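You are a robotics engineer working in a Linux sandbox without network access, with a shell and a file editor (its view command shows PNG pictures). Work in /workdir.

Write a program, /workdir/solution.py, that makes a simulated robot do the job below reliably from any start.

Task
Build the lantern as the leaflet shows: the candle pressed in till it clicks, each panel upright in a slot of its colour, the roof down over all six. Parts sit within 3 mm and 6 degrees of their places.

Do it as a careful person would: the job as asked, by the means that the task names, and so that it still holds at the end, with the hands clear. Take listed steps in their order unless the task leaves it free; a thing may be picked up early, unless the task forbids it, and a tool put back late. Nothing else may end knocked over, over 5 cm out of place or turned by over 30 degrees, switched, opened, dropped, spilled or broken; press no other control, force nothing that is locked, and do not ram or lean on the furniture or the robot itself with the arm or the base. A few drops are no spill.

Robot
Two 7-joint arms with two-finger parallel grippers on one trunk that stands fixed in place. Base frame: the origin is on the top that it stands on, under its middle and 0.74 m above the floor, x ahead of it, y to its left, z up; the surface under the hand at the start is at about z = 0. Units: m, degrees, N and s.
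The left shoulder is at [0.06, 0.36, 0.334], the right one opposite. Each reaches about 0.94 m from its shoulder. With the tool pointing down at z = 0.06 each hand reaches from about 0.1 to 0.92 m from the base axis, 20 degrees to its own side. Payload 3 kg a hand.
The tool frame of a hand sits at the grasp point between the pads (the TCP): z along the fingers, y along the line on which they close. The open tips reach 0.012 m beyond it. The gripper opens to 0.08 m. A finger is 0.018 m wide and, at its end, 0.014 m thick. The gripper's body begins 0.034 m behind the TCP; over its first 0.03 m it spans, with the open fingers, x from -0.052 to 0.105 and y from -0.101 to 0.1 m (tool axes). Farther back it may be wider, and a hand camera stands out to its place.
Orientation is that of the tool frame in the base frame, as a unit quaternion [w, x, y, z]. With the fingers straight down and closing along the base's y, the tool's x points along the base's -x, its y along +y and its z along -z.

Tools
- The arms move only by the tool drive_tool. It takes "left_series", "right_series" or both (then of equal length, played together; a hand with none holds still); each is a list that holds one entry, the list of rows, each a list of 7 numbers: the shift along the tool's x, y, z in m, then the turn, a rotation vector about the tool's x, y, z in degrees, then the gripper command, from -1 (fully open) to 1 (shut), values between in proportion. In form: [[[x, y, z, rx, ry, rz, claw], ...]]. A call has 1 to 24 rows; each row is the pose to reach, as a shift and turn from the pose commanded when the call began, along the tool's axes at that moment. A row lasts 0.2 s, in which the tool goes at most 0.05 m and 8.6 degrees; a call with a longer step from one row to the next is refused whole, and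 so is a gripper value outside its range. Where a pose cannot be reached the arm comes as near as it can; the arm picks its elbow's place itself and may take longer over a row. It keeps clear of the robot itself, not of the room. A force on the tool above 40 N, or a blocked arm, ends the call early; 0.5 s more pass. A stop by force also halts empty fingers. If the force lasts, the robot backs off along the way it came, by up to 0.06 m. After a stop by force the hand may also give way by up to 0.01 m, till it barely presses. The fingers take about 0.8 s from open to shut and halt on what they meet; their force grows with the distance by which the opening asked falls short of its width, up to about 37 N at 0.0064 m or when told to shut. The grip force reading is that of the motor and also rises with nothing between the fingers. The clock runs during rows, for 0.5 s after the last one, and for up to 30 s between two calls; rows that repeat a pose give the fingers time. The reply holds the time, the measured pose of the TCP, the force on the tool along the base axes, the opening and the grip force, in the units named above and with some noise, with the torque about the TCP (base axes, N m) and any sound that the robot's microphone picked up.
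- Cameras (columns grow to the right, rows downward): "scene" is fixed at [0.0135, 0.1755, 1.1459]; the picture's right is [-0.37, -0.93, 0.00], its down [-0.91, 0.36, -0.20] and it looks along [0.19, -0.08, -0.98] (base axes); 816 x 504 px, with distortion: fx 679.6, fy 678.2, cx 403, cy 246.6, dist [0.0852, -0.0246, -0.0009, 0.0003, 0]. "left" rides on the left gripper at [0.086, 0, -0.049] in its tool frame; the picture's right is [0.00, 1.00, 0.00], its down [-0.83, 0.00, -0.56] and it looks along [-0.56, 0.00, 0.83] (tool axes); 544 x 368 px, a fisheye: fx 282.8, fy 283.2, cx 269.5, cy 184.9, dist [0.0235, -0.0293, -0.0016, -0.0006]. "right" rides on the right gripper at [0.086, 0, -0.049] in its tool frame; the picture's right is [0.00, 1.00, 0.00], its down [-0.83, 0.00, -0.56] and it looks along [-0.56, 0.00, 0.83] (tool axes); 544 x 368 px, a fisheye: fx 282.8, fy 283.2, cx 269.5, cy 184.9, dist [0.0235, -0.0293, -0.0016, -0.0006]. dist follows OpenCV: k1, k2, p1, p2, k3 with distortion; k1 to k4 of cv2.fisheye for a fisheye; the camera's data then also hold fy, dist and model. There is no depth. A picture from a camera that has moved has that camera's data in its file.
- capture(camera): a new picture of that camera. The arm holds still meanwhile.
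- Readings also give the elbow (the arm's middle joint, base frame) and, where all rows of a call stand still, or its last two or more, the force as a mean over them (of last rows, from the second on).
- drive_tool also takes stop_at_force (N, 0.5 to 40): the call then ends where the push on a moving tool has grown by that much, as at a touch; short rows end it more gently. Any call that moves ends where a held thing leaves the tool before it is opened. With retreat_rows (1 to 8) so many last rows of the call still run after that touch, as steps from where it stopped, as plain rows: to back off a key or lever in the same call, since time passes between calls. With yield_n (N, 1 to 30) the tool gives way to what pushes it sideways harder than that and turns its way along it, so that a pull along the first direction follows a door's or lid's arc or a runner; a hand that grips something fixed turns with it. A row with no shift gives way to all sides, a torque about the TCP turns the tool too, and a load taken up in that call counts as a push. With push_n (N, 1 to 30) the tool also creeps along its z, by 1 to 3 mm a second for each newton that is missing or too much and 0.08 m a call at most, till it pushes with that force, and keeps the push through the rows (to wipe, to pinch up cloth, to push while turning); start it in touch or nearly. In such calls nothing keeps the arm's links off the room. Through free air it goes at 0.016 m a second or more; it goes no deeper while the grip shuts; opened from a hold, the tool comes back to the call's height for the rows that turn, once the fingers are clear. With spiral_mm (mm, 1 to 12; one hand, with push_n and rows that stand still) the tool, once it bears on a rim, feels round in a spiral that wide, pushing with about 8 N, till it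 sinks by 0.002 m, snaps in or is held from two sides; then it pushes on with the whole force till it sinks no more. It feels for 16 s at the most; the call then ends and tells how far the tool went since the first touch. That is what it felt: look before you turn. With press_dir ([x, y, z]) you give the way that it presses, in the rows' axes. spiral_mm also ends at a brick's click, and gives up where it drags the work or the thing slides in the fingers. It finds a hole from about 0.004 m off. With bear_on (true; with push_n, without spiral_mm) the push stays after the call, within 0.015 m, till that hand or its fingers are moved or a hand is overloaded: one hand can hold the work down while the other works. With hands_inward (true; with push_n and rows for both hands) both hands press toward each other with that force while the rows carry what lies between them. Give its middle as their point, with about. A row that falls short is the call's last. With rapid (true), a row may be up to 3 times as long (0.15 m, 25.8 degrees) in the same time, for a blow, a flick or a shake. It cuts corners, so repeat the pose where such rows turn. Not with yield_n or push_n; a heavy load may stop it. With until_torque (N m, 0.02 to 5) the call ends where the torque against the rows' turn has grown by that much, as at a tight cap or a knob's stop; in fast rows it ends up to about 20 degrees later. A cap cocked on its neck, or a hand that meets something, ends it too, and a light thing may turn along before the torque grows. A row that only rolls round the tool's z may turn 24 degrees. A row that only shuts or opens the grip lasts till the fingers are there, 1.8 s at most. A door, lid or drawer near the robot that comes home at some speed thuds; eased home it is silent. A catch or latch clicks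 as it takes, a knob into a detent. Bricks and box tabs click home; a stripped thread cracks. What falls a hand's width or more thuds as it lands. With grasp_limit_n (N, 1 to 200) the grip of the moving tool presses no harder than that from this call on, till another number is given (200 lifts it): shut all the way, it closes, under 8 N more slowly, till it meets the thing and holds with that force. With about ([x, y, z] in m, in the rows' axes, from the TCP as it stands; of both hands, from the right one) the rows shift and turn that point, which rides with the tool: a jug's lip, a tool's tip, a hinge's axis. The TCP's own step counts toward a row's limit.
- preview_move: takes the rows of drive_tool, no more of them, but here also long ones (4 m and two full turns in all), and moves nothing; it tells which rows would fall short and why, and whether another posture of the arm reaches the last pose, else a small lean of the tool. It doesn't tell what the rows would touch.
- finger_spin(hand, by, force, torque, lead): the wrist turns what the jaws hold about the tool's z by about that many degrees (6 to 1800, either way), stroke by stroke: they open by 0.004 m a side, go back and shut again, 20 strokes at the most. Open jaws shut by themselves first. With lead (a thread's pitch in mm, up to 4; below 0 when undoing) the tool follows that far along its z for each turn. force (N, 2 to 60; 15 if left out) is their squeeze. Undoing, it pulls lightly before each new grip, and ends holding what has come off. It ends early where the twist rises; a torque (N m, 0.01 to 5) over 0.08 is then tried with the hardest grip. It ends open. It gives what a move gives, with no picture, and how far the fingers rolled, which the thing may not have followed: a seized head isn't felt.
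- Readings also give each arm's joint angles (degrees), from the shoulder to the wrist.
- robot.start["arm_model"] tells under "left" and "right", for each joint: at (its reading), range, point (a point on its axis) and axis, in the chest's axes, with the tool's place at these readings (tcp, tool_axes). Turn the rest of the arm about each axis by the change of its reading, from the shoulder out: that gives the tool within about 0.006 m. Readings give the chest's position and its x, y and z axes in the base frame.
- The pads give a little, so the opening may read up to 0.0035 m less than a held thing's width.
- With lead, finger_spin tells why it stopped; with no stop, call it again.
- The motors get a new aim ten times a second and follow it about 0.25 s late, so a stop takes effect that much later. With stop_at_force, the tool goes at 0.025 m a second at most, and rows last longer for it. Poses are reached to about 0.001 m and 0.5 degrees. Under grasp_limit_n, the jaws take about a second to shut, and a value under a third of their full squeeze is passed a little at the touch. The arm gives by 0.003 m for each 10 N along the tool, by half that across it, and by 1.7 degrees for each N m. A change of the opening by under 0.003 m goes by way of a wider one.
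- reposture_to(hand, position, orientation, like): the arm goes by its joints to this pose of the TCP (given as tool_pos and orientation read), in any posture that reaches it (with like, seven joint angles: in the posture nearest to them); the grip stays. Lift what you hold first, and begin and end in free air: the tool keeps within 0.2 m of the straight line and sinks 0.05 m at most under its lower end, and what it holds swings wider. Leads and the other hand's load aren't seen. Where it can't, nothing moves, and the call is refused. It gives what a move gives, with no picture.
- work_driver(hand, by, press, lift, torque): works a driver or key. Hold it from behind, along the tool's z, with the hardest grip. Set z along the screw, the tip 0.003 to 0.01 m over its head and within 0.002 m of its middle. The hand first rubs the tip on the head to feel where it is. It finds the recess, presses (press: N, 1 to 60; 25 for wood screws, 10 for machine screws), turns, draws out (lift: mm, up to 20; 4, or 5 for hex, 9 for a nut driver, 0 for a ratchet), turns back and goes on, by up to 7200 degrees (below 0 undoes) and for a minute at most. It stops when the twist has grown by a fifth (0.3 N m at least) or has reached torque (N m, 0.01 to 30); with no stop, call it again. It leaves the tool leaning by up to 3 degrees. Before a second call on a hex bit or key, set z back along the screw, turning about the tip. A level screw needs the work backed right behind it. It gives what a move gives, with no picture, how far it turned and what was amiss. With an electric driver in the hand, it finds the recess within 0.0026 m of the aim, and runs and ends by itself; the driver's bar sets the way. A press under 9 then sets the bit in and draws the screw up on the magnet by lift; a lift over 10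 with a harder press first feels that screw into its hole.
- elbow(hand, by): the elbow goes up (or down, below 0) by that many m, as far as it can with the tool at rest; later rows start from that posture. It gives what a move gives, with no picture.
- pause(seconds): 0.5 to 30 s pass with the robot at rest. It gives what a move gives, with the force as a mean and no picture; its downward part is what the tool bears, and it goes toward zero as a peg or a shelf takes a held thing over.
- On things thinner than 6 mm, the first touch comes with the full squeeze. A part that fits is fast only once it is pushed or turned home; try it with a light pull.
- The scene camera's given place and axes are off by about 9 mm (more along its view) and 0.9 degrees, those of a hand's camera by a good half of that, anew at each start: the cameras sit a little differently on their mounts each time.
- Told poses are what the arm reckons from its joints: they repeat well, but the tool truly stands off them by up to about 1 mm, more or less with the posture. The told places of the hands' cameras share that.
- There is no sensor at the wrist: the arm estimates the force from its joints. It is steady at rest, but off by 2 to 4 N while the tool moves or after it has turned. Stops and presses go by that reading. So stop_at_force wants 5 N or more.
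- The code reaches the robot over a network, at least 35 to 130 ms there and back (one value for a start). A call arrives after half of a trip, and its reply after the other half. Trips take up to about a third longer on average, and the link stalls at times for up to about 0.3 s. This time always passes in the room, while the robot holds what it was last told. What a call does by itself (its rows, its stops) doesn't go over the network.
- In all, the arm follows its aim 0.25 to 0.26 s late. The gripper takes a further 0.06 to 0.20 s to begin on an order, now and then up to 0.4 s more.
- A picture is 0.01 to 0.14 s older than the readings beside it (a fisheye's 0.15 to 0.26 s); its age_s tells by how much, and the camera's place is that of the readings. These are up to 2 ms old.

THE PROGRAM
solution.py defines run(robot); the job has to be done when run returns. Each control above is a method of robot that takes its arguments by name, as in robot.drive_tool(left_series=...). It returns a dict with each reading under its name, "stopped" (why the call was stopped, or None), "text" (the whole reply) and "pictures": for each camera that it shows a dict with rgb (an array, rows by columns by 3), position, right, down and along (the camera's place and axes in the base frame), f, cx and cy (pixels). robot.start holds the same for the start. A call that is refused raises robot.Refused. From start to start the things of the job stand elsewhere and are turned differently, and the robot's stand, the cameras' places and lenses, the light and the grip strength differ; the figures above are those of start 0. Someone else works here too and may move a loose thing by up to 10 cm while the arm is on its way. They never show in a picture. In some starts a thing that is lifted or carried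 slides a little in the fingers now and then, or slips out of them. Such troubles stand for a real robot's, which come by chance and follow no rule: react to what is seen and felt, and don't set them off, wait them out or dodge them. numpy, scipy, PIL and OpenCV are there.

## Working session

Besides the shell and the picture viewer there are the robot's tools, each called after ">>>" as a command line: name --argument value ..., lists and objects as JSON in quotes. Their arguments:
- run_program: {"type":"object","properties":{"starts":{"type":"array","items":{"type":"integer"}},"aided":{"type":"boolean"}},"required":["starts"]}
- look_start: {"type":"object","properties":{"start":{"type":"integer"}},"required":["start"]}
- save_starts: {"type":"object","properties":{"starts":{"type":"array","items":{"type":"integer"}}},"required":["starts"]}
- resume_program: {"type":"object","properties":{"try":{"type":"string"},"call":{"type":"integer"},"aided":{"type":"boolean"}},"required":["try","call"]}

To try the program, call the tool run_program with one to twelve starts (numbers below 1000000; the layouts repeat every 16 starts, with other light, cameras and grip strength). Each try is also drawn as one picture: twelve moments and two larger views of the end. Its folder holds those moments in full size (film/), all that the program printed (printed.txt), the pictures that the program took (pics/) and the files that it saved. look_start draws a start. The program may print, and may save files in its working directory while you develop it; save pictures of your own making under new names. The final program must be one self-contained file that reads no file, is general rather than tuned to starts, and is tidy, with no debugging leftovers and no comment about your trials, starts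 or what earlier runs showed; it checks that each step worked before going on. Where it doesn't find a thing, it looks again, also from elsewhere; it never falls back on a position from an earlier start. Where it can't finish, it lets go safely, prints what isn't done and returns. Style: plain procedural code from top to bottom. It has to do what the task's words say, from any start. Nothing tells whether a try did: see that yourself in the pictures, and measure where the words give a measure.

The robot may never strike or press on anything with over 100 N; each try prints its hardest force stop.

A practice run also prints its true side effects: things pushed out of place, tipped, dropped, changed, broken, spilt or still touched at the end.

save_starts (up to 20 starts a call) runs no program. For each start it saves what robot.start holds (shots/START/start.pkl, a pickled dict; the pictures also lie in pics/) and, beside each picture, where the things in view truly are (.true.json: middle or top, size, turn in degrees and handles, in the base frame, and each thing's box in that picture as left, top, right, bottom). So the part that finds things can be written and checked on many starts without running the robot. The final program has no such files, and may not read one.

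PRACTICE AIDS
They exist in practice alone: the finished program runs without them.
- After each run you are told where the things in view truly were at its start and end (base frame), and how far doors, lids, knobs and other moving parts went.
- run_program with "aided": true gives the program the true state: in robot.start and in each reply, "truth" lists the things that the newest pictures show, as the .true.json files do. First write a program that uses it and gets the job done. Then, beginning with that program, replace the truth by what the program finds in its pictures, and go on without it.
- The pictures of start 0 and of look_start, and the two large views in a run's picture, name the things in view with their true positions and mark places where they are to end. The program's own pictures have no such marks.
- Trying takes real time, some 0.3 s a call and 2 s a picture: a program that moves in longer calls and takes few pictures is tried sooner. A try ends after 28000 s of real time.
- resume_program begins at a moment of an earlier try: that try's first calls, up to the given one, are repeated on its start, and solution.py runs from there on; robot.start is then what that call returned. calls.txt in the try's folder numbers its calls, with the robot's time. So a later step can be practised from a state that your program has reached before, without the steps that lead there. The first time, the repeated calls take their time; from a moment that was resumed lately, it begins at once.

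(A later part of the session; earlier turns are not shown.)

View /workdir/runs/007_start3/film.png

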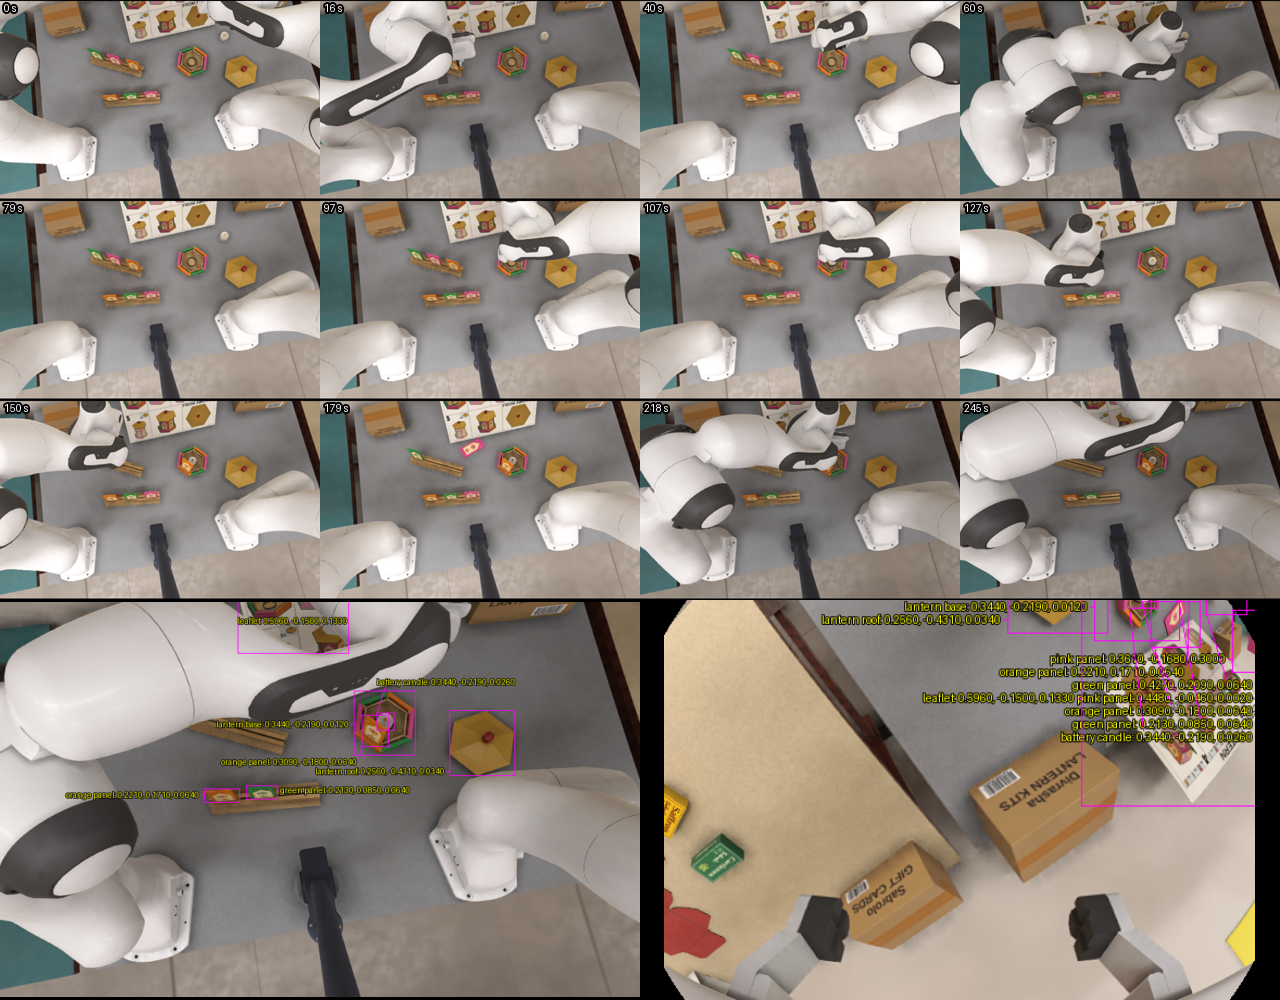

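```bash
cd /workdir; ls; ls dev src runs; wc -l src/*.py; nproc; free -g; cat src/a_head.py src/b_see.py
```

```text
__pycache__
dev
pics
plotlay.py
runs
shots
solution.py
src
start0
truth16.txt
view
dev:
cal005.pkl
dbg.py
e1.py
e2.py
e3.py
e4.py
f1.py
f2.py
f3.py
g1.py
g2.py
g3.py
g4.py
kin.py
lay.py
lg.py
lib.py
mk.sh
mock.py
mont.py
pics.py
reach.py
s1.py
vis.py
wrap.py
xlib.py

runs:
002_start0
003_start0
004_start0
005_start0
006_start0
007_start2
007_start3

src:
a_head.py
b_see.py
c_plan.py
d_move.py
e_find.py
f_job.py
  141 src/a_head.py
  232 src/b_see.py
  178 src/c_plan.py
   95 src/d_move.py
  137 src/e_find.py
  189 src/f_job.py
  972 total
2
               total        used        free      shared  buff/cache   available
Mem:               3           0           3           0           0           3
Swap:              0           0           0
"""Builds the lantern: presses the candle in, stands the six panels in their slots and puts the roof on.

Everything is found with the two hand cameras, by laying models of the parts over the pictures.
Poses are 4 x 4 matrices in the base frame; lengths are in m, angles in degrees.
"""
import cv2
import numpy as np
from scipy.sparse.csgraph import shortest_path
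from scipy.spatial import ConvexHull
from scipy.spatial.transform import Rotation

HANDS = ('left', 'right')
OTHER = {'left': 'right', 'right': 'left'}
SIDE = {'left': 1, 'right': -1}
COLOURS = ('green', 'pink', 'orange')
ARMS = {}    # per hand: its model, joint angles, commanded pose, opening and load
MOUNT = {}   # per hand: how far its camera sits off the told place
THINGS = []  # what is known to be on the table


class Trouble(Exception):
    """A step did not work."""


# ---------------------------------------------------------------- poses

def frame(position=(0, 0, 0), rotation=np.eye(3)):
    pose = np.eye(4)
    pose[:3, :3], pose[:3, 3] = rotation, position
    return pose


def shift(x=0.0, y=0.0, z=0.0):
    return frame((x, y, z))


def turn(axes, degrees):
    return frame(rotation=Rotation.from_euler(axes, degrees, degrees=True).as_matrix())


def nudge(step):
    return frame(step[:3], Rotation.from_rotvec(step[3:]).as_matrix())


def inverse(pose):
    return np.linalg.inv(pose)


def apply(pose, points):
    return np.asarray(points) @ pose[:3, :3].T + pose[:3, 3]


def distance(a, b):
    return np.linalg.norm(a[:3, 3] - b[:3, 3])


def angle(a, b):
    return np.degrees(Rotation.from_matrix(a[:3, :3].T @ b[:3, :3]).magnitude())


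def yaw_of(pose):
    return np.degrees(np.arctan2(pose[1, 0], pose[0, 0]))


def downward(yaw, tilt=0.0):
    """The tool pointing down. At yaw 0 its camera is on the robot's side; at tilt 34 that looks straight down."""
    return turn('z', yaw) @ turn('y', 180 + tilt)


# ---------------------------------------------------------------- shapes

def solid(corners, colour=None, spacing=0.003):
    """A convex body: its faces, and points along its edges with the two faces that meet there."""
    corners = np.array(corners, float)
    hull = ConvexHull(corners)
    normals, edges = hull.equations[:, :3], []
    for face, (simplex, neighbours) in enumerate(zip(hull.simplices, hull.neighbors)):
        for k, neighbour in enumerate(neighbours):
            if neighbour > face and normals[face] @ normals[neighbour] < 0.9999:
                a, b = corners[np.delete(simplex, k)]
                length = np.linalg.norm(b - a)
                for t in np.linspace(0, 1, max(3 if colour in COLOURS else 1, int(length / spacing)) + 2)[1:-1]:
                    edges.append([a + t * (b - a), (b - a) / length, normals[face], normals[neighbour]])
    return dict(colour=colour, corners=corners, planes=np.unique(hull.equations.round(7), axis=0), edges=np.array(edges))


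def ring(radius, z, sides, phase=0.0):
    angles = (np.arange(sides) + phase) * 2 * np.pi / sides
    return [[radius * np.cos(a), radius * np.sin(a), z] for a in angles]


def hexagon(apothem, z):
    return ring(apothem / np.cos(np.pi / 6), z, 6)


def box(low, high, colour=None, spacing=0.003):
    return solid([[x, y, z] for x in (low[0], high[0]) for y in (low[1], high[1]) for z in (low[2], high[2])], colour, spacing)


def post(x, y, radius, top):
    return solid(apply(shift(x, y), ring(radius, -0.1, 10) + ring(radius, top, 10)), spacing=1)


# Each part's frame lies in the middle of its underside. A panel goes by the name of its colour.
RIM_PROFILE = [(0.0658, 0.006), (0.0658, 0.023), (0.0558, 0.023), (0.0542, 0.02), (0.0542, 0.006)]
SHAPES = {
    'base': [solid([hexagon(a, z)[j % 6] for a, z in RIM_PROFILE for j in (k, k + 1)], COLOURS[k % 3]) for k in range(6)]
    + [solid(hexagon(0.0502, 0) + hexagon(0.0502, 0.02) + hexagon(0.0486, 0.023))],
    'candle': [solid(ring(0.019, 0, 32) + ring(0.019, 0.019, 32), 'white', 0.005),
               solid(ring(0.002, 0.019, 12) + ring(0.005, 0.025, 12) + [[0, 0, 0.039]])],
    'roof': [solid(hexagon(0.069, 0.0105) + hexagon(0.012, 0.039), 'yellow'),
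             solid(ring(0.011, 0.036, 24) + ring(0.011, 0.058, 24) + [[0, 0, 0.068]], 'red', 0.004)],
    'holder': [box((-0.125, -0.028, 0), (0.125, 0.028, 0.006), 'wood', 0.006),
               box((-0.125, -0.0122, 0.006), (0.125, 0.0122, 0.023), 'wood', 0.006)],
    'leaflet': [solid([[x, y, z] for y in (-0.21, 0.21) for x, z in ((0, 0), (0.134, 0.265), (0.14, 0.265), (0.19, 0))], 'white', 0.015)],
    **{colour: [box((-0.027, -0.00175, 0), (0.027, 0.00175, 0.115), colour)] for colour in COLOURS}}
FINGER = [solid([[s * x, y, z] for s in (-1, 1) for x, y, z in
                 ((0.01, 0, 0.013), (0.01, 0.015, 0.013), (0.012, 0, -0.012), (0.012, 0.018, -0.008))], spacing=1),
          solid([[s * 0.013, y, z] for s in (-1, 1) for y, z in ((0.003, -0.01), (0.021, -0.001), (0.046, -0.032), (0.003, -0.04))], spacing=1)]
FLOOR = 0.006
SLOTS = [turn('z', 30 + 60 * k) @ shift(0.0522, 0, FLOOR) @ turn('z', 90) for k in range(6)]
MAST = [post(0, 0, 0.055, 0.085), post(0, 0, 0.02, 1.3), box((-0.11, -0.035, 0), (0.09, 0.035, 0.12), spacing=1)]
FEET = [solid(apply(shift(0.06, y), ring(0.076, 0, 12) + ring(0.064, 0.145, 12) + [[x, s * 0.098, 0] for x in (-0.155, -0.03) for s in (-1, 1)]),
              spacing=1) for y in (-0.36, 0.36)]
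FIXTURES = MAST + FEET + [box((0.72, -2, -1), (2, 2, 2), spacing=9)]


def add_thing(kind, pose, shape=None):
    shape = shape or SHAPES[kind]
    hull = solid(np.vstack([part['corners'] for part in shape]), spacing=1)
    THINGS.append(dict(kind=kind, pose=pose, shape=shape, hull=hull, seat=None))
    return THINGS[-1]


def things(*kinds):
    return [thing for thing in THINGS if thing['kind'] in kinds]


def all_but(*left_out):
    return [thing for thing in THINGS if not any(thing is other for other in left_out)]


# ---------------------------------------------------------------- seeing

# Hue, half width of the hue band, least and most saturation.
PAINT = {'pink': (328, 22, 0.38, 1.05), 'green': (135, 35, 0.33, 1.05), 'orange': (26, 11, 0.66, 1.05),
         'yellow': (43, 9, 0.55, 1.05), 'red': (0, 12, 0.5, 1.05), 'wood': (33, 12, 0.22, 0.62)}
# How far a fit may move a part along three axes, and about them in radians.
ON_TABLE = np.array([0.05, 0.05, 1e-5, 1e-5, 1e-5, 1.0])


def balanced(rgb):
    """The picture with its colour cast and exposure taken out, so that the table is a middle grey."""
    image = cv2.GaussianBlur(np.asarray(rgb, np.float32), (0, 0), 0.6)
    pixels = image[::4, ::4].reshape(-1, 3)
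    pixels = pixels[(pixels.min(1) > 45) & (pixels.max(1) < 235)]
    gain = np.ones(3, np.float32)
    for spread in (0.3, 0.15, 0.1):
        tinted = pixels * gain
        grey = tinted[np.ptp(tinted, axis=1) < spread * tinted.max(1)]
        if len(grey) > 100:
            gain *= 128 / np.percentile(grey.mean(1), 40) / np.median(grey / grey.mean(1, keepdims=True), axis=0)
            pixels = pixels[np.ptp(tinted, axis=1) < 0.5 * tinted.max(1)]
    return image * gain


def make_view(hand, picture, tool, opening):
    axes = Rotation.from_matrix(np.array([picture[k] for k in ('right', 'down', 'along')]).T).as_matrix()
    fingers = [(FINGER, tool @ turn('z', side) @ shift(y=opening / 2)) for side in (0, 180)]
    return dict(picture, hand=hand, told=frame(picture['position'], axes), image=balanced(picture['rgb']), fingers=fingers)


def eye(view):
    return view['told'] @ nudge(MOUNT[view['hand']])


def lens(view, points):
    """The pixels of points that are given in the fisheye camera's own axes."""
    k, off_axis = view['dist'], np.hypot(points[..., 0], points[..., 1]) + 1e-9
    theta = np.arctan2(off_axis, points[..., 2])
    square = np.minimum(theta, 1.2) ** 2
    scale = theta * (1 + square * (k[0] + square * (k[1] + square * (k[2] + square * k[3])))) / off_axis
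    return points[..., :2] * scale[..., None] * [view['f'], view['fy']] + [view['cx'], view['cy']]


def project(view, points):
    return lens(view, apply(inverse(eye(view)), points))


def sample(image, pixels):
    pixels = np.ascontiguousarray(pixels, np.float32)
    return cv2.remap(image, pixels[..., 0], pixels[..., 1], cv2.INTER_LINEAR)


def in_picture(view, pixels):
    size = np.array(view['image'].shape[1::-1])
    inside = ((pixels > 3) & (pixels < size - 4)).all(-1)
    return inside & (np.linalg.norm(pixels - [view['cx'], view['cy']], axis=-1) < 1.02 * view['f'])


def ramp(x):
    return np.clip(0.5 + x, 0, 1)


def likeness(rgb, colour):
    """How much, from 0 to 1, each pixel looks like a colour."""
    hsv = cv2.cvtColor(np.asarray(rgb, np.float32).reshape(1, -1, 3), cv2.COLOR_RGB2HSV).reshape(rgb.shape)
    hue, saturation, value = hsv[..., 0], hsv[..., 1], hsv[..., 2]
    if colour == 'white':
        return ramp((0.3 - saturation) / 0.1) * ramp((value - 70) / 20)
    if colour == 'bright':
        return ramp((0.3 - saturation) / 0.1) * ramp((value - 165) / 30)
    middle, width, least, most = PAINT[colour]
    off = np.abs((hue - middle + 180) % 360 - 180)
    return ramp((width - off) / 6) * ramp((saturation - least) / 0.1) * ramp((most - saturation) / 0.1) * ramp((value - 35) / 20)


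def hidden(points, origin, bodies):
    """Which points lie behind one of the bodies (shape, pose) as seen from the origin."""
    behind = np.zeros(len(points), bool)
    for shape, pose in bodies:
        local, source = apply(inverse(pose), points), apply(inverse(pose), origin)
        for part in shape:
            normals, offsets = part['planes'][:, :3], part['planes'][:, 3] + 0.0003
            a, b = local @ normals.T + offsets, source @ normals.T + offsets
            crossing = a / np.where(a == b, 1e-12, a - b)
            enter = np.where(a > 0, np.where(b > 0, 2, crossing), 0).max(1)
            behind |= enter < np.where((a <= 0) & (b > 0), crossing, 1).min(1)
    return behind


def outline(view, shape, pose, others):
    """The visible points on the outlines of a shape's coloured bodies, their pixels, outward normals there and colours."""
    to_camera = inverse(eye(view)) @ pose
    painted = [part for part in shape if part['colour']]
    points, along, left, right = np.vstack([part['edges'] for part in painted]).transpose(1, 0, 2)
    colours = np.concatenate([[part['colour']] * len(part['edges']) for part in painted])
    rays = inverse(to_camera)[:3, 3] - points
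    pixels, ahead, aside = (lens(view, apply(to_camera, points + 1e-4 * step)) for step in (0, along, left + right))
    normals = (ahead - pixels)[:, ::-1] * [1, -1]
    normals *= (np.sign(((aside - pixels) * normals).sum(1)) / (np.linalg.norm(normals, axis=1) + 1e-12))[:, None]
    seen = (((rays * left).sum(1) > 0) != ((rays * right).sum(1) > 0)) & in_picture(view, pixels)
    seen[seen] = ~hidden(apply(pose, points[seen]), eye(view)[:3, 3], [(shape, pose), *others, *view['fingers']])
    return points[seen], pixels[seen], normals[seen], colours[seen]


def find_edges(view, pixels, normals, colours, reach):
    """How many pixels along each normal the picture shows an edge of that colour, and whether it shows one."""
    steps = np.arange(-reach - 2, reach + 2.01, 0.5)
    lines = pixels[:, None] + steps[None, :, None] * normals[:, None]
    rgb = sum(sample(view['image'], lines + k * normals[:, None, ::-1] * [1, -1]) for k in (-1, 0, 1)) / 3
    like = np.zeros(rgb.shape[:2])
    for colour in set(colours):
        like[colours == colour] = likeness(rgb[colours == colour], colour)
    darker_outside = rgb[:, :-8].sum(2) > rgb[:, 8:].sum(2)
    match = like[:, :-8] * np.where((colours == 'white')[:, None], darker_outside, 1.1 - like[:, 8:])
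    steps, slope = steps[4:-4], np.linalg.norm(rgb[:, 5:-3] - rgb[:, 3:-5], axis=2)
    peak = np.pad((slope[:, 1:-1] >= slope[:, :-2]) & (slope[:, 1:-1] > slope[:, 2:]), ((0, 0), (1, 1)))
    best = (peak * match * np.minimum(slope, 25) * np.exp(-(steps / reach) ** 2)).argmax(1).clip(1, len(steps) - 2)
    rows = np.arange(len(best))
    before, top, after = (slope[rows, best + k] for k in (-1, 0, 1))
    found = peak[rows, best] & (match[rows, best] > 0.3) & (top > 6)
    return steps[best] + 0.25 * (before - after) / np.minimum(before - 2 * top + after, -1e-6), found


def fit(views, shape, pose, others=(), freedom=ON_TABLE, pivot=None, reaches=(8, 5, 3, 2, 2), calibrate=None):
    """Moves a shape till its outline lies on the pictures' edges; with calibrate, that hand's camera moves too.

    It moves along the pivot's axes, else its own. Returns its pose and, per view, the share of the outline that met an edge."""
    pivot = pose if pivot is None else pivot
    moved = lambda state: pivot @ nudge(state[:6]) @ inverse(pivot) @ pose
    spread = np.r_[freedom, [0.005] * 3 + [0.01] * 3] if calibrate else freedom
    state = np.r_[np.zeros(6), MOUNT[calibrate]] if calibrate else np.zeros(6)
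    others = [(thing['shape'], thing['pose']) for thing in others]

    def misfits(state, matches):
        mounts = {**MOUNT, calibrate: state[6:]}
        return [((lens(view, apply(inverse(view['told'] @ nudge(mounts[view['hand']])) @ moved(state), points)) - pixels)
                 * normals).sum(1) for view, (points, pixels, normals) in zip(views, matches)]

    for reach in reaches:
        matches, totals = [], []
        for view in views:
            points, pixels, normals, colours = outline(view, shape, moved(state), others)
            offsets, found = find_edges(view, pixels, normals, colours, reach) if len(points) else np.zeros((2, 0), bool)
            matches.append((points[found], (pixels + offsets[:, None] * normals)[found], normals[found]))
            totals.append(max(len(points), 15))
        error = np.concatenate(misfits(state, matches))
        slopes = np.stack([(np.concatenate(misfits(state + 1e-5 * e, matches)) - error) / 1e-5 for e in np.eye(len(state))], 1)
        step = np.zeros(len(state))
        for scale in np.geomspace(reach, max(0.5, reach / 5), 5):
            weighted = slopes.T / (1 + ((error + slopes @ step) / scale) ** 2) ** 2
            step = -np.linalg.solve(weighted @ slopes + np.diag(spread ** -2.0), weighted @ error + state / spread ** 2)
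        state = state + step
        if calibrate:
            MOUNT[calibrate] = state[6:]
    return moved(state), np.array([(np.abs(e) < 1.2).sum() for e in misfits(state, matches)]) / totals


# ---------------------------------------------------------------- searching the table

CELL = 0.002
TABLE = (0.0, 0.72, -0.74, 0.64)


def marks(points, colour, weight):
    return [(*point, colour, weight / len(points)) for point in points]


def grid(xs, ys, zs):
    return [[x, y, z] for x in xs for y in ys for z in zs]


# Points of each part that show a colour, or with a weight below 0 must not show it; then the turns to try.
MARKS = {
    'base': (sum((marks(apply(turn('z', 30 + 60 * k), grid([0.06], (-0.022, 0, 0.022), [0.023])), COLOURS[k % 3], 1 / 6) for k in range(6)), []),
             range(0, 180, 6)),
    'roof': (marks(ring(0.035, 0.028, 6) + ring(0.07, 0.014, 6), 'yellow', 0.75) + marks([[0, 0, 0.058]], 'red', 0.25)
             + marks(ring(0.079, 0.014, 6, 0.5), 'yellow', -0.6), range(0, 60, 6)),
    'candle': (marks(ring(0.013, 0.019, 8), 'bright', 0.75) + marks([[0, 0, 0.028]], 'yellow', 0.25)
               + marks(ring(0.036, 0.008, 10), 'bright', -1), [0]),
    'holder': (marks(grid(np.linspace(-0.115, 0.115, 8), (-0.02, 0.02), [0.008]), 'wood', 1)
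               + marks(grid(np.linspace(-0.11, 0.11, 5), (-0.045, 0.045), [0.008]) + grid((-0.14, 0.14), (-0.015, 0.015), [0.008]), 'wood', -1),
               range(0, 180, 3)),
    'leaflet': (marks([[0.506 * z, y, z] for z in (0.008, 0.058, 0.114) for y in np.linspace(-0.204, 0.204, 9)], 'bright', 1)
                + marks(grid([-0.014], np.linspace(-0.2, 0.2, 9), [0.008]) + grid([0.005], (-0.225, 0.225), [0.008]) * 3, 'bright', -1),
                range(-30, 31, 2)),
    **{colour: (marks(grid((-0.02, -0.007, 0.007, 0.02), [0], [0.114]) + grid((-0.024, 0.024), [0], (0.04, 0.058, 0.08, 0.1)), colour, 1)
                + marks(grid((-0.038, 0.038), [0], (0.08, 0.114)) + grid((-0.015, 0.015), [0], [0.135]), colour, -0.6), range(0, 180, 9))
       for colour in COLOURS}}


def from_above(views, colour, z, area):
    """A map of the area at one height: how much each cell has the colour, as a mean over the views that show it."""
    x, y = np.meshgrid(np.arange(*area[:2], CELL), np.arange(*area[2:], CELL), indexing='ij')
    total, count = np.zeros((2, *x.shape), np.float32)
    for view in views:
        if (z, area) not in view:
            pixels = project(view, np.stack([x, y, np.full_like(x, z)], -1))
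            view[z, area] = pixels.astype(np.float32), in_picture(view, pixels) & ~on_fingers(view, pixels)
        pixels, shown = view[z, area]
        total += shown * cv2.dilate(sample(likeness(view['image'], colour), pixels), np.ones((3, 3), np.uint8))
        count += shown
    return total / np.maximum(count, 1)


def on_fingers(view, pixels):
    mask = np.zeros(view['image'].shape[:2], np.uint8)
    for shape, pose in view['fingers']:
        for part in shape:
            cv2.fillConvexPoly(mask, cv2.convexHull(project(view, apply(pose, part['corners'])).astype(np.int32)), 1)
    return sample(mask, pixels) > 0


def search(views, kind, area, count):
    """The poses in the area at which the views show most of a part's marks, best first, each with its score."""
    points, yaws = MARKS[kind]
    border = round(0.26 / CELL)
    maps = {key: np.pad(from_above(views, *key, area), border) for key in {(colour, z) for _, _, z, colour, _ in points}}
    rows, columns = np.array(next(iter(maps.values())).shape) - 2 * border
    scores = np.zeros((len(yaws), rows, columns), np.float32)
    for score, yaw in zip(scores, yaws):
        cells = np.round(apply(turn('z', yaw), [point[:3] for point in points]) / CELL).astype(int) + border
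        for (i, j, _), (_, _, z, colour, weight) in zip(cells, points):
            score += weight * maps[colour, z][i:i + rows, j:j + columns]
        score[:] = cv2.GaussianBlur(score, (0, 0), 1)
    found = []
    for _ in range(count):
        k, i, j = np.unravel_index(scores.argmax(), scores.shape)
        found.append((shift(area[0] + i * CELL, area[2] + j * CELL) @ turn('z', yaws[k]), scores[k, i, j]))
        scores[:, max(i - 20, 0):i + 21, max(j - 20, 0):j + 21] = -1
    return found
```

```bash
cd /workdir; cat src/c_plan.py src/d_move.py
```

```text
# ---------------------------------------------------------------- planning the arms' postures

# Balls (x, y, z, radius) that fill the hand, in the tool frame.
HAND_BALLS = np.array([[x, y, -0.052, 0.018] for x in (-0.014, 0.014) for y in np.linspace(-0.086, 0.086, 9)]
                      + [[0, y, -0.085, 0.032] for y in np.linspace(-0.075, 0.075, 5)]
                      + [[0.088, 0, -0.058, 0.025], [0.055, 0, -0.075, 0.025], [-0.036, 0, -0.06, 0.019]]
                      + [[0, 0, z, 0.05] for z in (-0.135, -0.19, -0.24)])
LOAD_BALLS = {'candle': [[0, 0, 0.012, 0.022]],
              'roof': [[*point, 0.022] for point in ring(0.058, 0.012, 12)] + [[0, 0, 0.03, 0.04]],
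              **{colour: [[x, 0, z, 0.016] for x in (-0.014, 0.014) for z in (0.012, 0.04, 0.068, 0.096)] for colour in COLOURS}}


def forward(hand, joints):
    """The tool's poses and the joints' points and axes, for rows of joint angles."""
    model, joints = ARMS[hand]['model'], np.atleast_2d(joints)
    points, axes = np.zeros((2, len(joints), 7, 3))
    pose = np.tile(np.eye(4), (len(joints), 1, 1))
    for j, (point, axis) in enumerate(zip(model['points'], model['axes'])):
        rotation = pose[:, :3, :3]
        points[:, j], axes[:, j] = rotation @ point + pose[:, :3, 3], rotation @ axis
        by, cross = np.radians(joints[:, j] - model['at'][j])[:, None, None], np.cross(np.eye(3), axis)
        pose[:, :3, :3] = rotation @ (np.eye(3) + np.sin(by) * cross + (1 - np.cos(by)) * (cross @ cross))
        pose[:, :3, 3] = points[:, j] - pose[:, :3, :3] @ point
    return pose @ model['tool'], points, axes


def cramp(hand, joints):
    """Per joint, from 0 to 1, how near it is to its upper limit, and from 0 to -1 to its lower one."""
    low, high = ARMS[hand]['model']['range'].T
    return (1 - (high - joints) / [20, 15, 20, 14, 20, 15, 20]).clip(0) - (1 - (joints - low) / [20, 15, 20, 45, 20, 25, 20]).clip(0)


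def solve(hand, goals, joints, rounds, ease=0.0):
    """Joint angles near the given ones that bring the tool to the goals, and which of them do; with ease, they shun their limits."""
    low, high = ARMS[hand]['model']['range'].T + [[2.5], [-2.5]]
    for k in range(rounds):
        poses, points, axes = forward(hand, joints)
        twist = Rotation.from_matrix(goals[..., :3, :3] @ poses[:, :3, :3].transpose(0, 2, 1)).as_rotvec()
        error = np.hstack([goals[..., :3, 3] - poses[:, :3, 3], 0.3 * twist])[..., None]
        effect = np.concatenate([np.cross(axes, poses[:, None, :3, 3] - points), 0.3 * axes], 2)
        drift = -np.radians(ease * (k < rounds - 5) * cramp(hand, joints))[..., None]
        for _ in range(2):
            jacobian = effect.transpose(0, 2, 1)
            step = np.degrees(drift + effect @ np.linalg.solve(jacobian @ effect + 1e-4 * np.eye(6), error - jacobian @ drift))[..., 0]
            movable = ~((joints <= low) & (step < 0) | (joints >= high) & (step > 0))[..., None]
            effect, drift = effect * movable, drift * movable
        joints = np.clip(joints + step * 20 / np.abs(step).max(1, keepdims=True).clip(20), low, high)
    return joints, np.linalg.norm(error[..., 0], axis=1) < 5e-4


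def balls(hand, joints, opening, load=None):
    """Centres and radii of balls that fill the arm, from the shoulder out, then the hand and its load."""
    poses, points, axes = forward(hand, joints)
    shoulder, upper, elbow, wrist = points[:, 1], points[:, 2], points[:, 3], points[:, 4]
    fore = axes[:, 4] * ((elbow - wrist) * axes[:, 4]).sum(1, keepdims=True)
    inward = -SIDE[hand] * axes[:, 5]
    arm = [(shoulder - [0, 0, z], 0.065) for z in (0.1, 0.17)] + [(shoulder + s * axes[:, 1], 0.065) for s in (-0.06, 0, 0.06)]
    arm += [(shoulder + t * (upper - shoulder), 0.065) for t in (0.3, 0.55, 0.8)] + [(elbow + s * axes[:, 3], 0.065) for s in (-0.05, 0.05)]
    arm += [(wrist + t * fore, 0.062) for t in (0.8, 0.6)] + [(wrist + t * fore + 0.08 * inward, 0.04) for t in (0.45, 0.3, 0.15)]
    arm += [(wrist + s * inward, 0.052) for s in (-0.005, 0.075)]
    local = [HAND_BALLS] + [[[0, s * (opening / 2 + 0.006), 0.002, 0.01], [0, s * (opening / 2 + 0.01), -0.02, 0.014]] for s in (-1, 1)]
    if load:
        filling = np.array(LOAD_BALLS[load['kind']])
        local.append(np.column_stack([apply(load['in_hand'], filling[:, :3]), filling[:, 3]]))
    local = np.vstack(local)
    centres = local[:, :3] @ poses[:, :3, :3].transpose(0, 2, 1) + poses[:, None, :3, 3]
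    return np.hstack([np.stack([centre for centre, _ in arm], 1), centres]), np.r_[[radius for _, radius in arm], local[:, 3]]


def clearance(hand, joints, obstacles, opening, load=None, other_joints=None):
    """The least gap between the arm and the table, the obstacles and the rest of the robot, per row of joint angles."""
    centres, radii = balls(hand, joints, opening, load)
    other = ARMS[OTHER[hand]]
    theirs, their_radii = balls(OTHER[hand], other['joints'] if other_joints is None else other_joints, other['opening'])
    gaps = np.where(np.arange(len(radii)) < 5, np.inf, centres[..., 2] + 0.01)
    for part, pose in [(part, np.eye(4)) for part in FIXTURES] + [(thing['hull'], thing['pose']) for thing in obstacles]:
        planes = part['planes'] @ inverse(pose)
        gaps[:, 5:] = np.minimum(gaps[:, 5:], (centres[:, 5:] @ planes[:, :3].T + planes[:, 3]).max(2))
    for centre, radius in zip(theirs[0], their_radii):
        if radius > 0.02:
            gaps = np.minimum(gaps, np.linalg.norm(centres - centre, axis=2) - radius - 0.01)
    for k in range(6):
        gaps[:, 12:] = np.minimum(gaps[:, 12:], np.linalg.norm(centres[:, 12:] - centres[:, k, None], axis=2) - radii[k])
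    return (gaps - radii).min(1)


def parked(hand, busy):
    """Joint angles that swing an idle arm outward, its shoulder turned so as to leave most room at the busy point."""
    swung = lambda facing: np.array([facing, -25, -75 - facing, 135, 0, 65, -45], float)
    joints, (x, y) = ARMS[hand]['joints'], busy[:2] - ARMS[hand]['model']['points'][1, :2]
    if np.hypot(x, y) < 0.34:
        return swung(np.clip(25 * round(np.degrees(np.arctan2(-SIDE[hand] * y, x)) / 25), -25, 50))
    return joints if np.abs(joints - swung(joints[0])).max() < 10 else swung(0)


def first_guesses(hand, goals):
    """Postures to start the search from: the arm facing each goal, with the elbow more or less to either side."""
    towards = goals[:, :2, 3] - ARMS[hand]['model']['points'][1, :2]
    facing = -SIDE[hand] * np.degrees(np.arctan2(towards[:, 1], towards[:, 0]))
    elbows = [[-0.8 * s, 15 + 0.8 * abs(s), s, 125, -s, 60, -45] for s in (0, -25, 25, -50, 50, -75, 75)]
    elbows += [[-s, -30, s, 150, 0.6 * s, 50, -45] for s in (-35, 35, -70, 70)]
    guesses = (np.array(elbows) + facing[:, None, None] * np.eye(7)[0]).reshape(-1, 7)
    poses, _, axes = forward(hand, guesses)
    have, want = poses[:, :3, 1], np.repeat(goals[:, :3, 1], len(elbows), 0)
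    guesses[:, 6] += np.degrees(np.arctan2((np.cross(have, want) * axes[:, 6]).sum(1), (have * want).sum(1)))
    return guesses


def postures(hand, chains, obstacles, opening, load=None, other_joints=None):
    """For each chain of tool poses the strain of its best posture (inf if there is none), and that posture at its first pose.

    A load counts at the first pose only, since the later ones bring it into touch."""
    chains = np.array(chains)
    other_joints = parked(OTHER[hand], chains[0, -1, :3, 3]) if other_joints is None else other_joints
    joints = first_guesses(hand, chains[:, 0])
    tries = len(joints) // len(chains)
    strain, alive = np.zeros(len(joints)), np.arange(len(joints))
    for k in range(chains.shape[1]):
        joints, reached = solve(hand, chains[alive // tries, k], joints, 10 if k else 28, ease=0 if k else 8)
        if k == 0:
            first = joints
            for shunned in ARMS[hand]['shunned']:
                reached &= np.abs(joints - shunned).max(1) > 8
        gap = clearance(hand, joints, obstacles, opening, None if k else load, other_joints)
        cost = 6 * (cramp(hand, joints) ** 2).sum(1) + ((joints[:, [2, 4]] / 70) ** 2).sum(1) + 5 * (1 - gap / 0.02).clip(0) ** 2
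        strain[alive] = np.where(reached & (gap > 0.002), np.maximum(strain[alive], cost), np.inf)
        joints, alive = joints[np.isfinite(strain[alive])], alive[np.isfinite(strain[alive])]
        if not len(alive):
            break
    strain += np.abs(first - ARMS[hand]['joints']).sum(1) / 600
    best = strain.reshape(-1, tries).argmin(1) + tries * np.arange(len(chains))
    return strain[best], first[best]


def route(hand, goal):
    """Postures that lead from the present one to the goal, with free room along the straight ways between them."""
    arm = ARMS[hand]
    ends = np.array([arm['joints'], goal])
    weights = np.array([1, 1, 1, 1, 0.7, 0.7, 0.4])
    gaps = lambda joints: clearance(hand, joints, all_but(arm['load']), arm['opening'], arm['load'])
    end_gaps = gaps(ends)

    def free(a, b):
        way = np.linspace(a, b, 3 + int(np.abs((b - a) * weights).max() / 1.5))
        from_ends = np.abs((way[:, None] - ends) * weights).max(2)
        return (gaps(way) > np.minimum(0.02, (end_gaps - 0.004 + from_ends * 0.001).min(1))).all()

    if free(*ends):
        return [goal]
    between = np.linspace(*ends, 5)
    nodes = [solve(hand, shift(x, 0, z) @ forward(hand, between)[0], between, 20)[0] for x in (0, -0.08) for z in (0.05, 0.12, 0.2)]
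    scatter = np.random.default_rng(0).normal(0, 22, (150, 7))
    nodes = np.clip(np.vstack(nodes + [np.linspace(*ends, 150) + scatter]), *(arm['model']['range'].T + [[8], [-8]]))
    nodes = np.vstack([ends, nodes[gaps(nodes) > 0.025]])
    length = np.linalg.norm((nodes[:, None] - nodes) * weights, axis=2) + 20
    for _ in range(150):
        before = shortest_path(length, indices=1, return_predecessors=True)[1]
        if before[0] < 0:
            break
        path = [0]
        while path[-1] != 1:
            path.append(before[path[-1]])
        blocked = [(a, b) for a, b in zip(path, path[1:]) if not free(nodes[a], nodes[b])]
        if not blocked:
            return nodes[path[1:]]
        for a, b in blocked:
            length[a, b] = length[b, a] = np.inf
    raise Trouble('there is no free way for the %s arm' % hand)


def load_model(hand, start):
    told, chest = start['arm_model'][hand], frame(start['chest position'], np.array(start['chest axes']).T)
    axes = np.array(told['axis']) @ chest[:3, :3].T
    return dict(at=np.array(told['at']), range=np.array(told['range'], float), points=apply(chest, told['point']),
                axes=axes / np.linalg.norm(axes, axis=1, keepdims=True),
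                tool=chest @ frame(told['tcp'], Rotation.from_matrix(np.array(told['tool_axes']).T).as_matrix()))


# ---------------------------------------------------------------- moving

def take_readings(reply):
    for hand, arm in ARMS.items():
        w, x, y, z = reply[hand + '_orientation']
        arm.update(pose=frame(reply[hand + '_tool_pos'], Rotation.from_quat([x, y, z, w]).as_matrix()),
                   joints=np.array(reply[hand + '_joint angles']), opening=reply[hand + '_opening'])


def command(robot, hand, goal, control, arguments):
    """Makes one call that moves a hand to a goal. Returns its reply, which also tells whether the hand arrived."""
    arm = ARMS[hand]
    try:
        reply = control(**arguments)
    except robot.Refused as refusal:
        raise Trouble('the %s arm refused to move: %s' % (hand, refusal))
    take_readings(reply)
    arrived = not reply['stopped'] and distance(arm['pose'], goal) < 0.004 and angle(arm['pose'], goal) < 2.5
    arm['aim'] = goal if arrived else arm['pose']
    load = arm['load']
    if load:
        load['pose'] = arm['pose'] @ load['in_hand']
        if arm['opening'] < HANDLING[load['kind']]['width'] / 2:
            arm['load'] = None
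            raise Trouble('%s slipped out of the fingers' % name_of(load['kind']))
    return dict(reply, arrived=arrived)


def drive(robot, hand, goal, step, rest=1, **options):
    """Moves a hand straight from its commanded pose towards a goal, at most step m a row."""
    arm = ARMS[hand]
    relative = inverse(arm['aim']) @ goal
    whole = np.r_[relative[:3, 3], Rotation.from_matrix(relative[:3, :3]).as_rotvec(degrees=True)]
    count = min(int(max(distance(arm['aim'], goal) / step, angle(arm['aim'], goal) / 7)) + 1, 24 - rest)
    rows = [[*(whole * min(k / count, 1)).tolist(), arm['claw']] for k in range(1, count + rest + 1)]
    return command(robot, hand, goal, robot.drive_tool, {hand + '_series': [rows], **options})


def glide(robot, hand, goal, step=0.035, **options):
    reply = drive(robot, hand, goal, step, **options)
    if not reply['arrived']:
        raise Trouble('the %s hand did not get through (%s)' % (hand, reply['stopped'] or 'out of reach'))


def set_fingers(robot, hand, opening):
    arm = ARMS[hand]
    if arm['claw'] != 1 - opening / 0.04:
        arm['claw'] = 1 - opening / 0.04
        drive(robot, hand, arm['aim'], 1, rest=0)


def travel(robot, hand, joints):
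    """Takes an arm to a posture, by a free way and in legs that are short enough to be followed closely."""
    arm = ARMS[hand]
    for node in route(hand, joints):
        legs = int(np.abs((node - arm['joints']) / [60, 60, 60, 60, 100, 100, 180]).max()) + 1
        for stop in np.linspace(arm['joints'], node, legs + 1)[1:]:
            pose = forward(hand, stop)[0][0]
            x, y, z, w = Rotation.from_matrix(pose[:3, :3]).as_quat().tolist()
            reply = command(robot, hand, pose, robot.reposture_to,
                            dict(hand=hand, position=pose[:3, 3].tolist(), orientation=[w, x, y, z], like=stop.tolist()))
            if not reply['arrived']:
                raise Trouble('the %s arm was stopped on its way (%s)' % (hand, reply['stopped']))


def reach(robot, hand, chains, obstacles, extra_strain=0.0):
    """Parks the other arm and takes this one to the start of the chain of poses that it follows best. Returns which that is."""
    arm, idle = ARMS[hand], ARMS[OTHER[hand]]
    aside = parked(OTHER[hand], chains[0][-1][:3, 3])
    if np.abs(idle['joints'] - aside).max() > 10:
        try:
            travel(robot, OTHER[hand], aside)
        except Trouble as trouble:
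            print(trouble)
    for _ in range(4):
        strain, joints = postures(hand, chains, obstacles, arm['opening'], arm['load'], idle['joints'])
        best, load = np.argmin(strain + extra_strain), arm['load']
        if not np.isfinite(strain[best]):
            break
        try:
            travel(robot, hand, joints[best])
            return best
        except Trouble as trouble:
            if arm['load'] is not load:
                raise
            print(trouble)
            arm['shunned'].append(joints[best])
    raise Trouble('the %s hand cannot get where it is needed' % hand)


def look(robot, hand):
    arm = ARMS[hand]
    return make_view(hand, robot.capture(camera=hand)['pictures'][hand], arm['pose'], arm['opening'])
```

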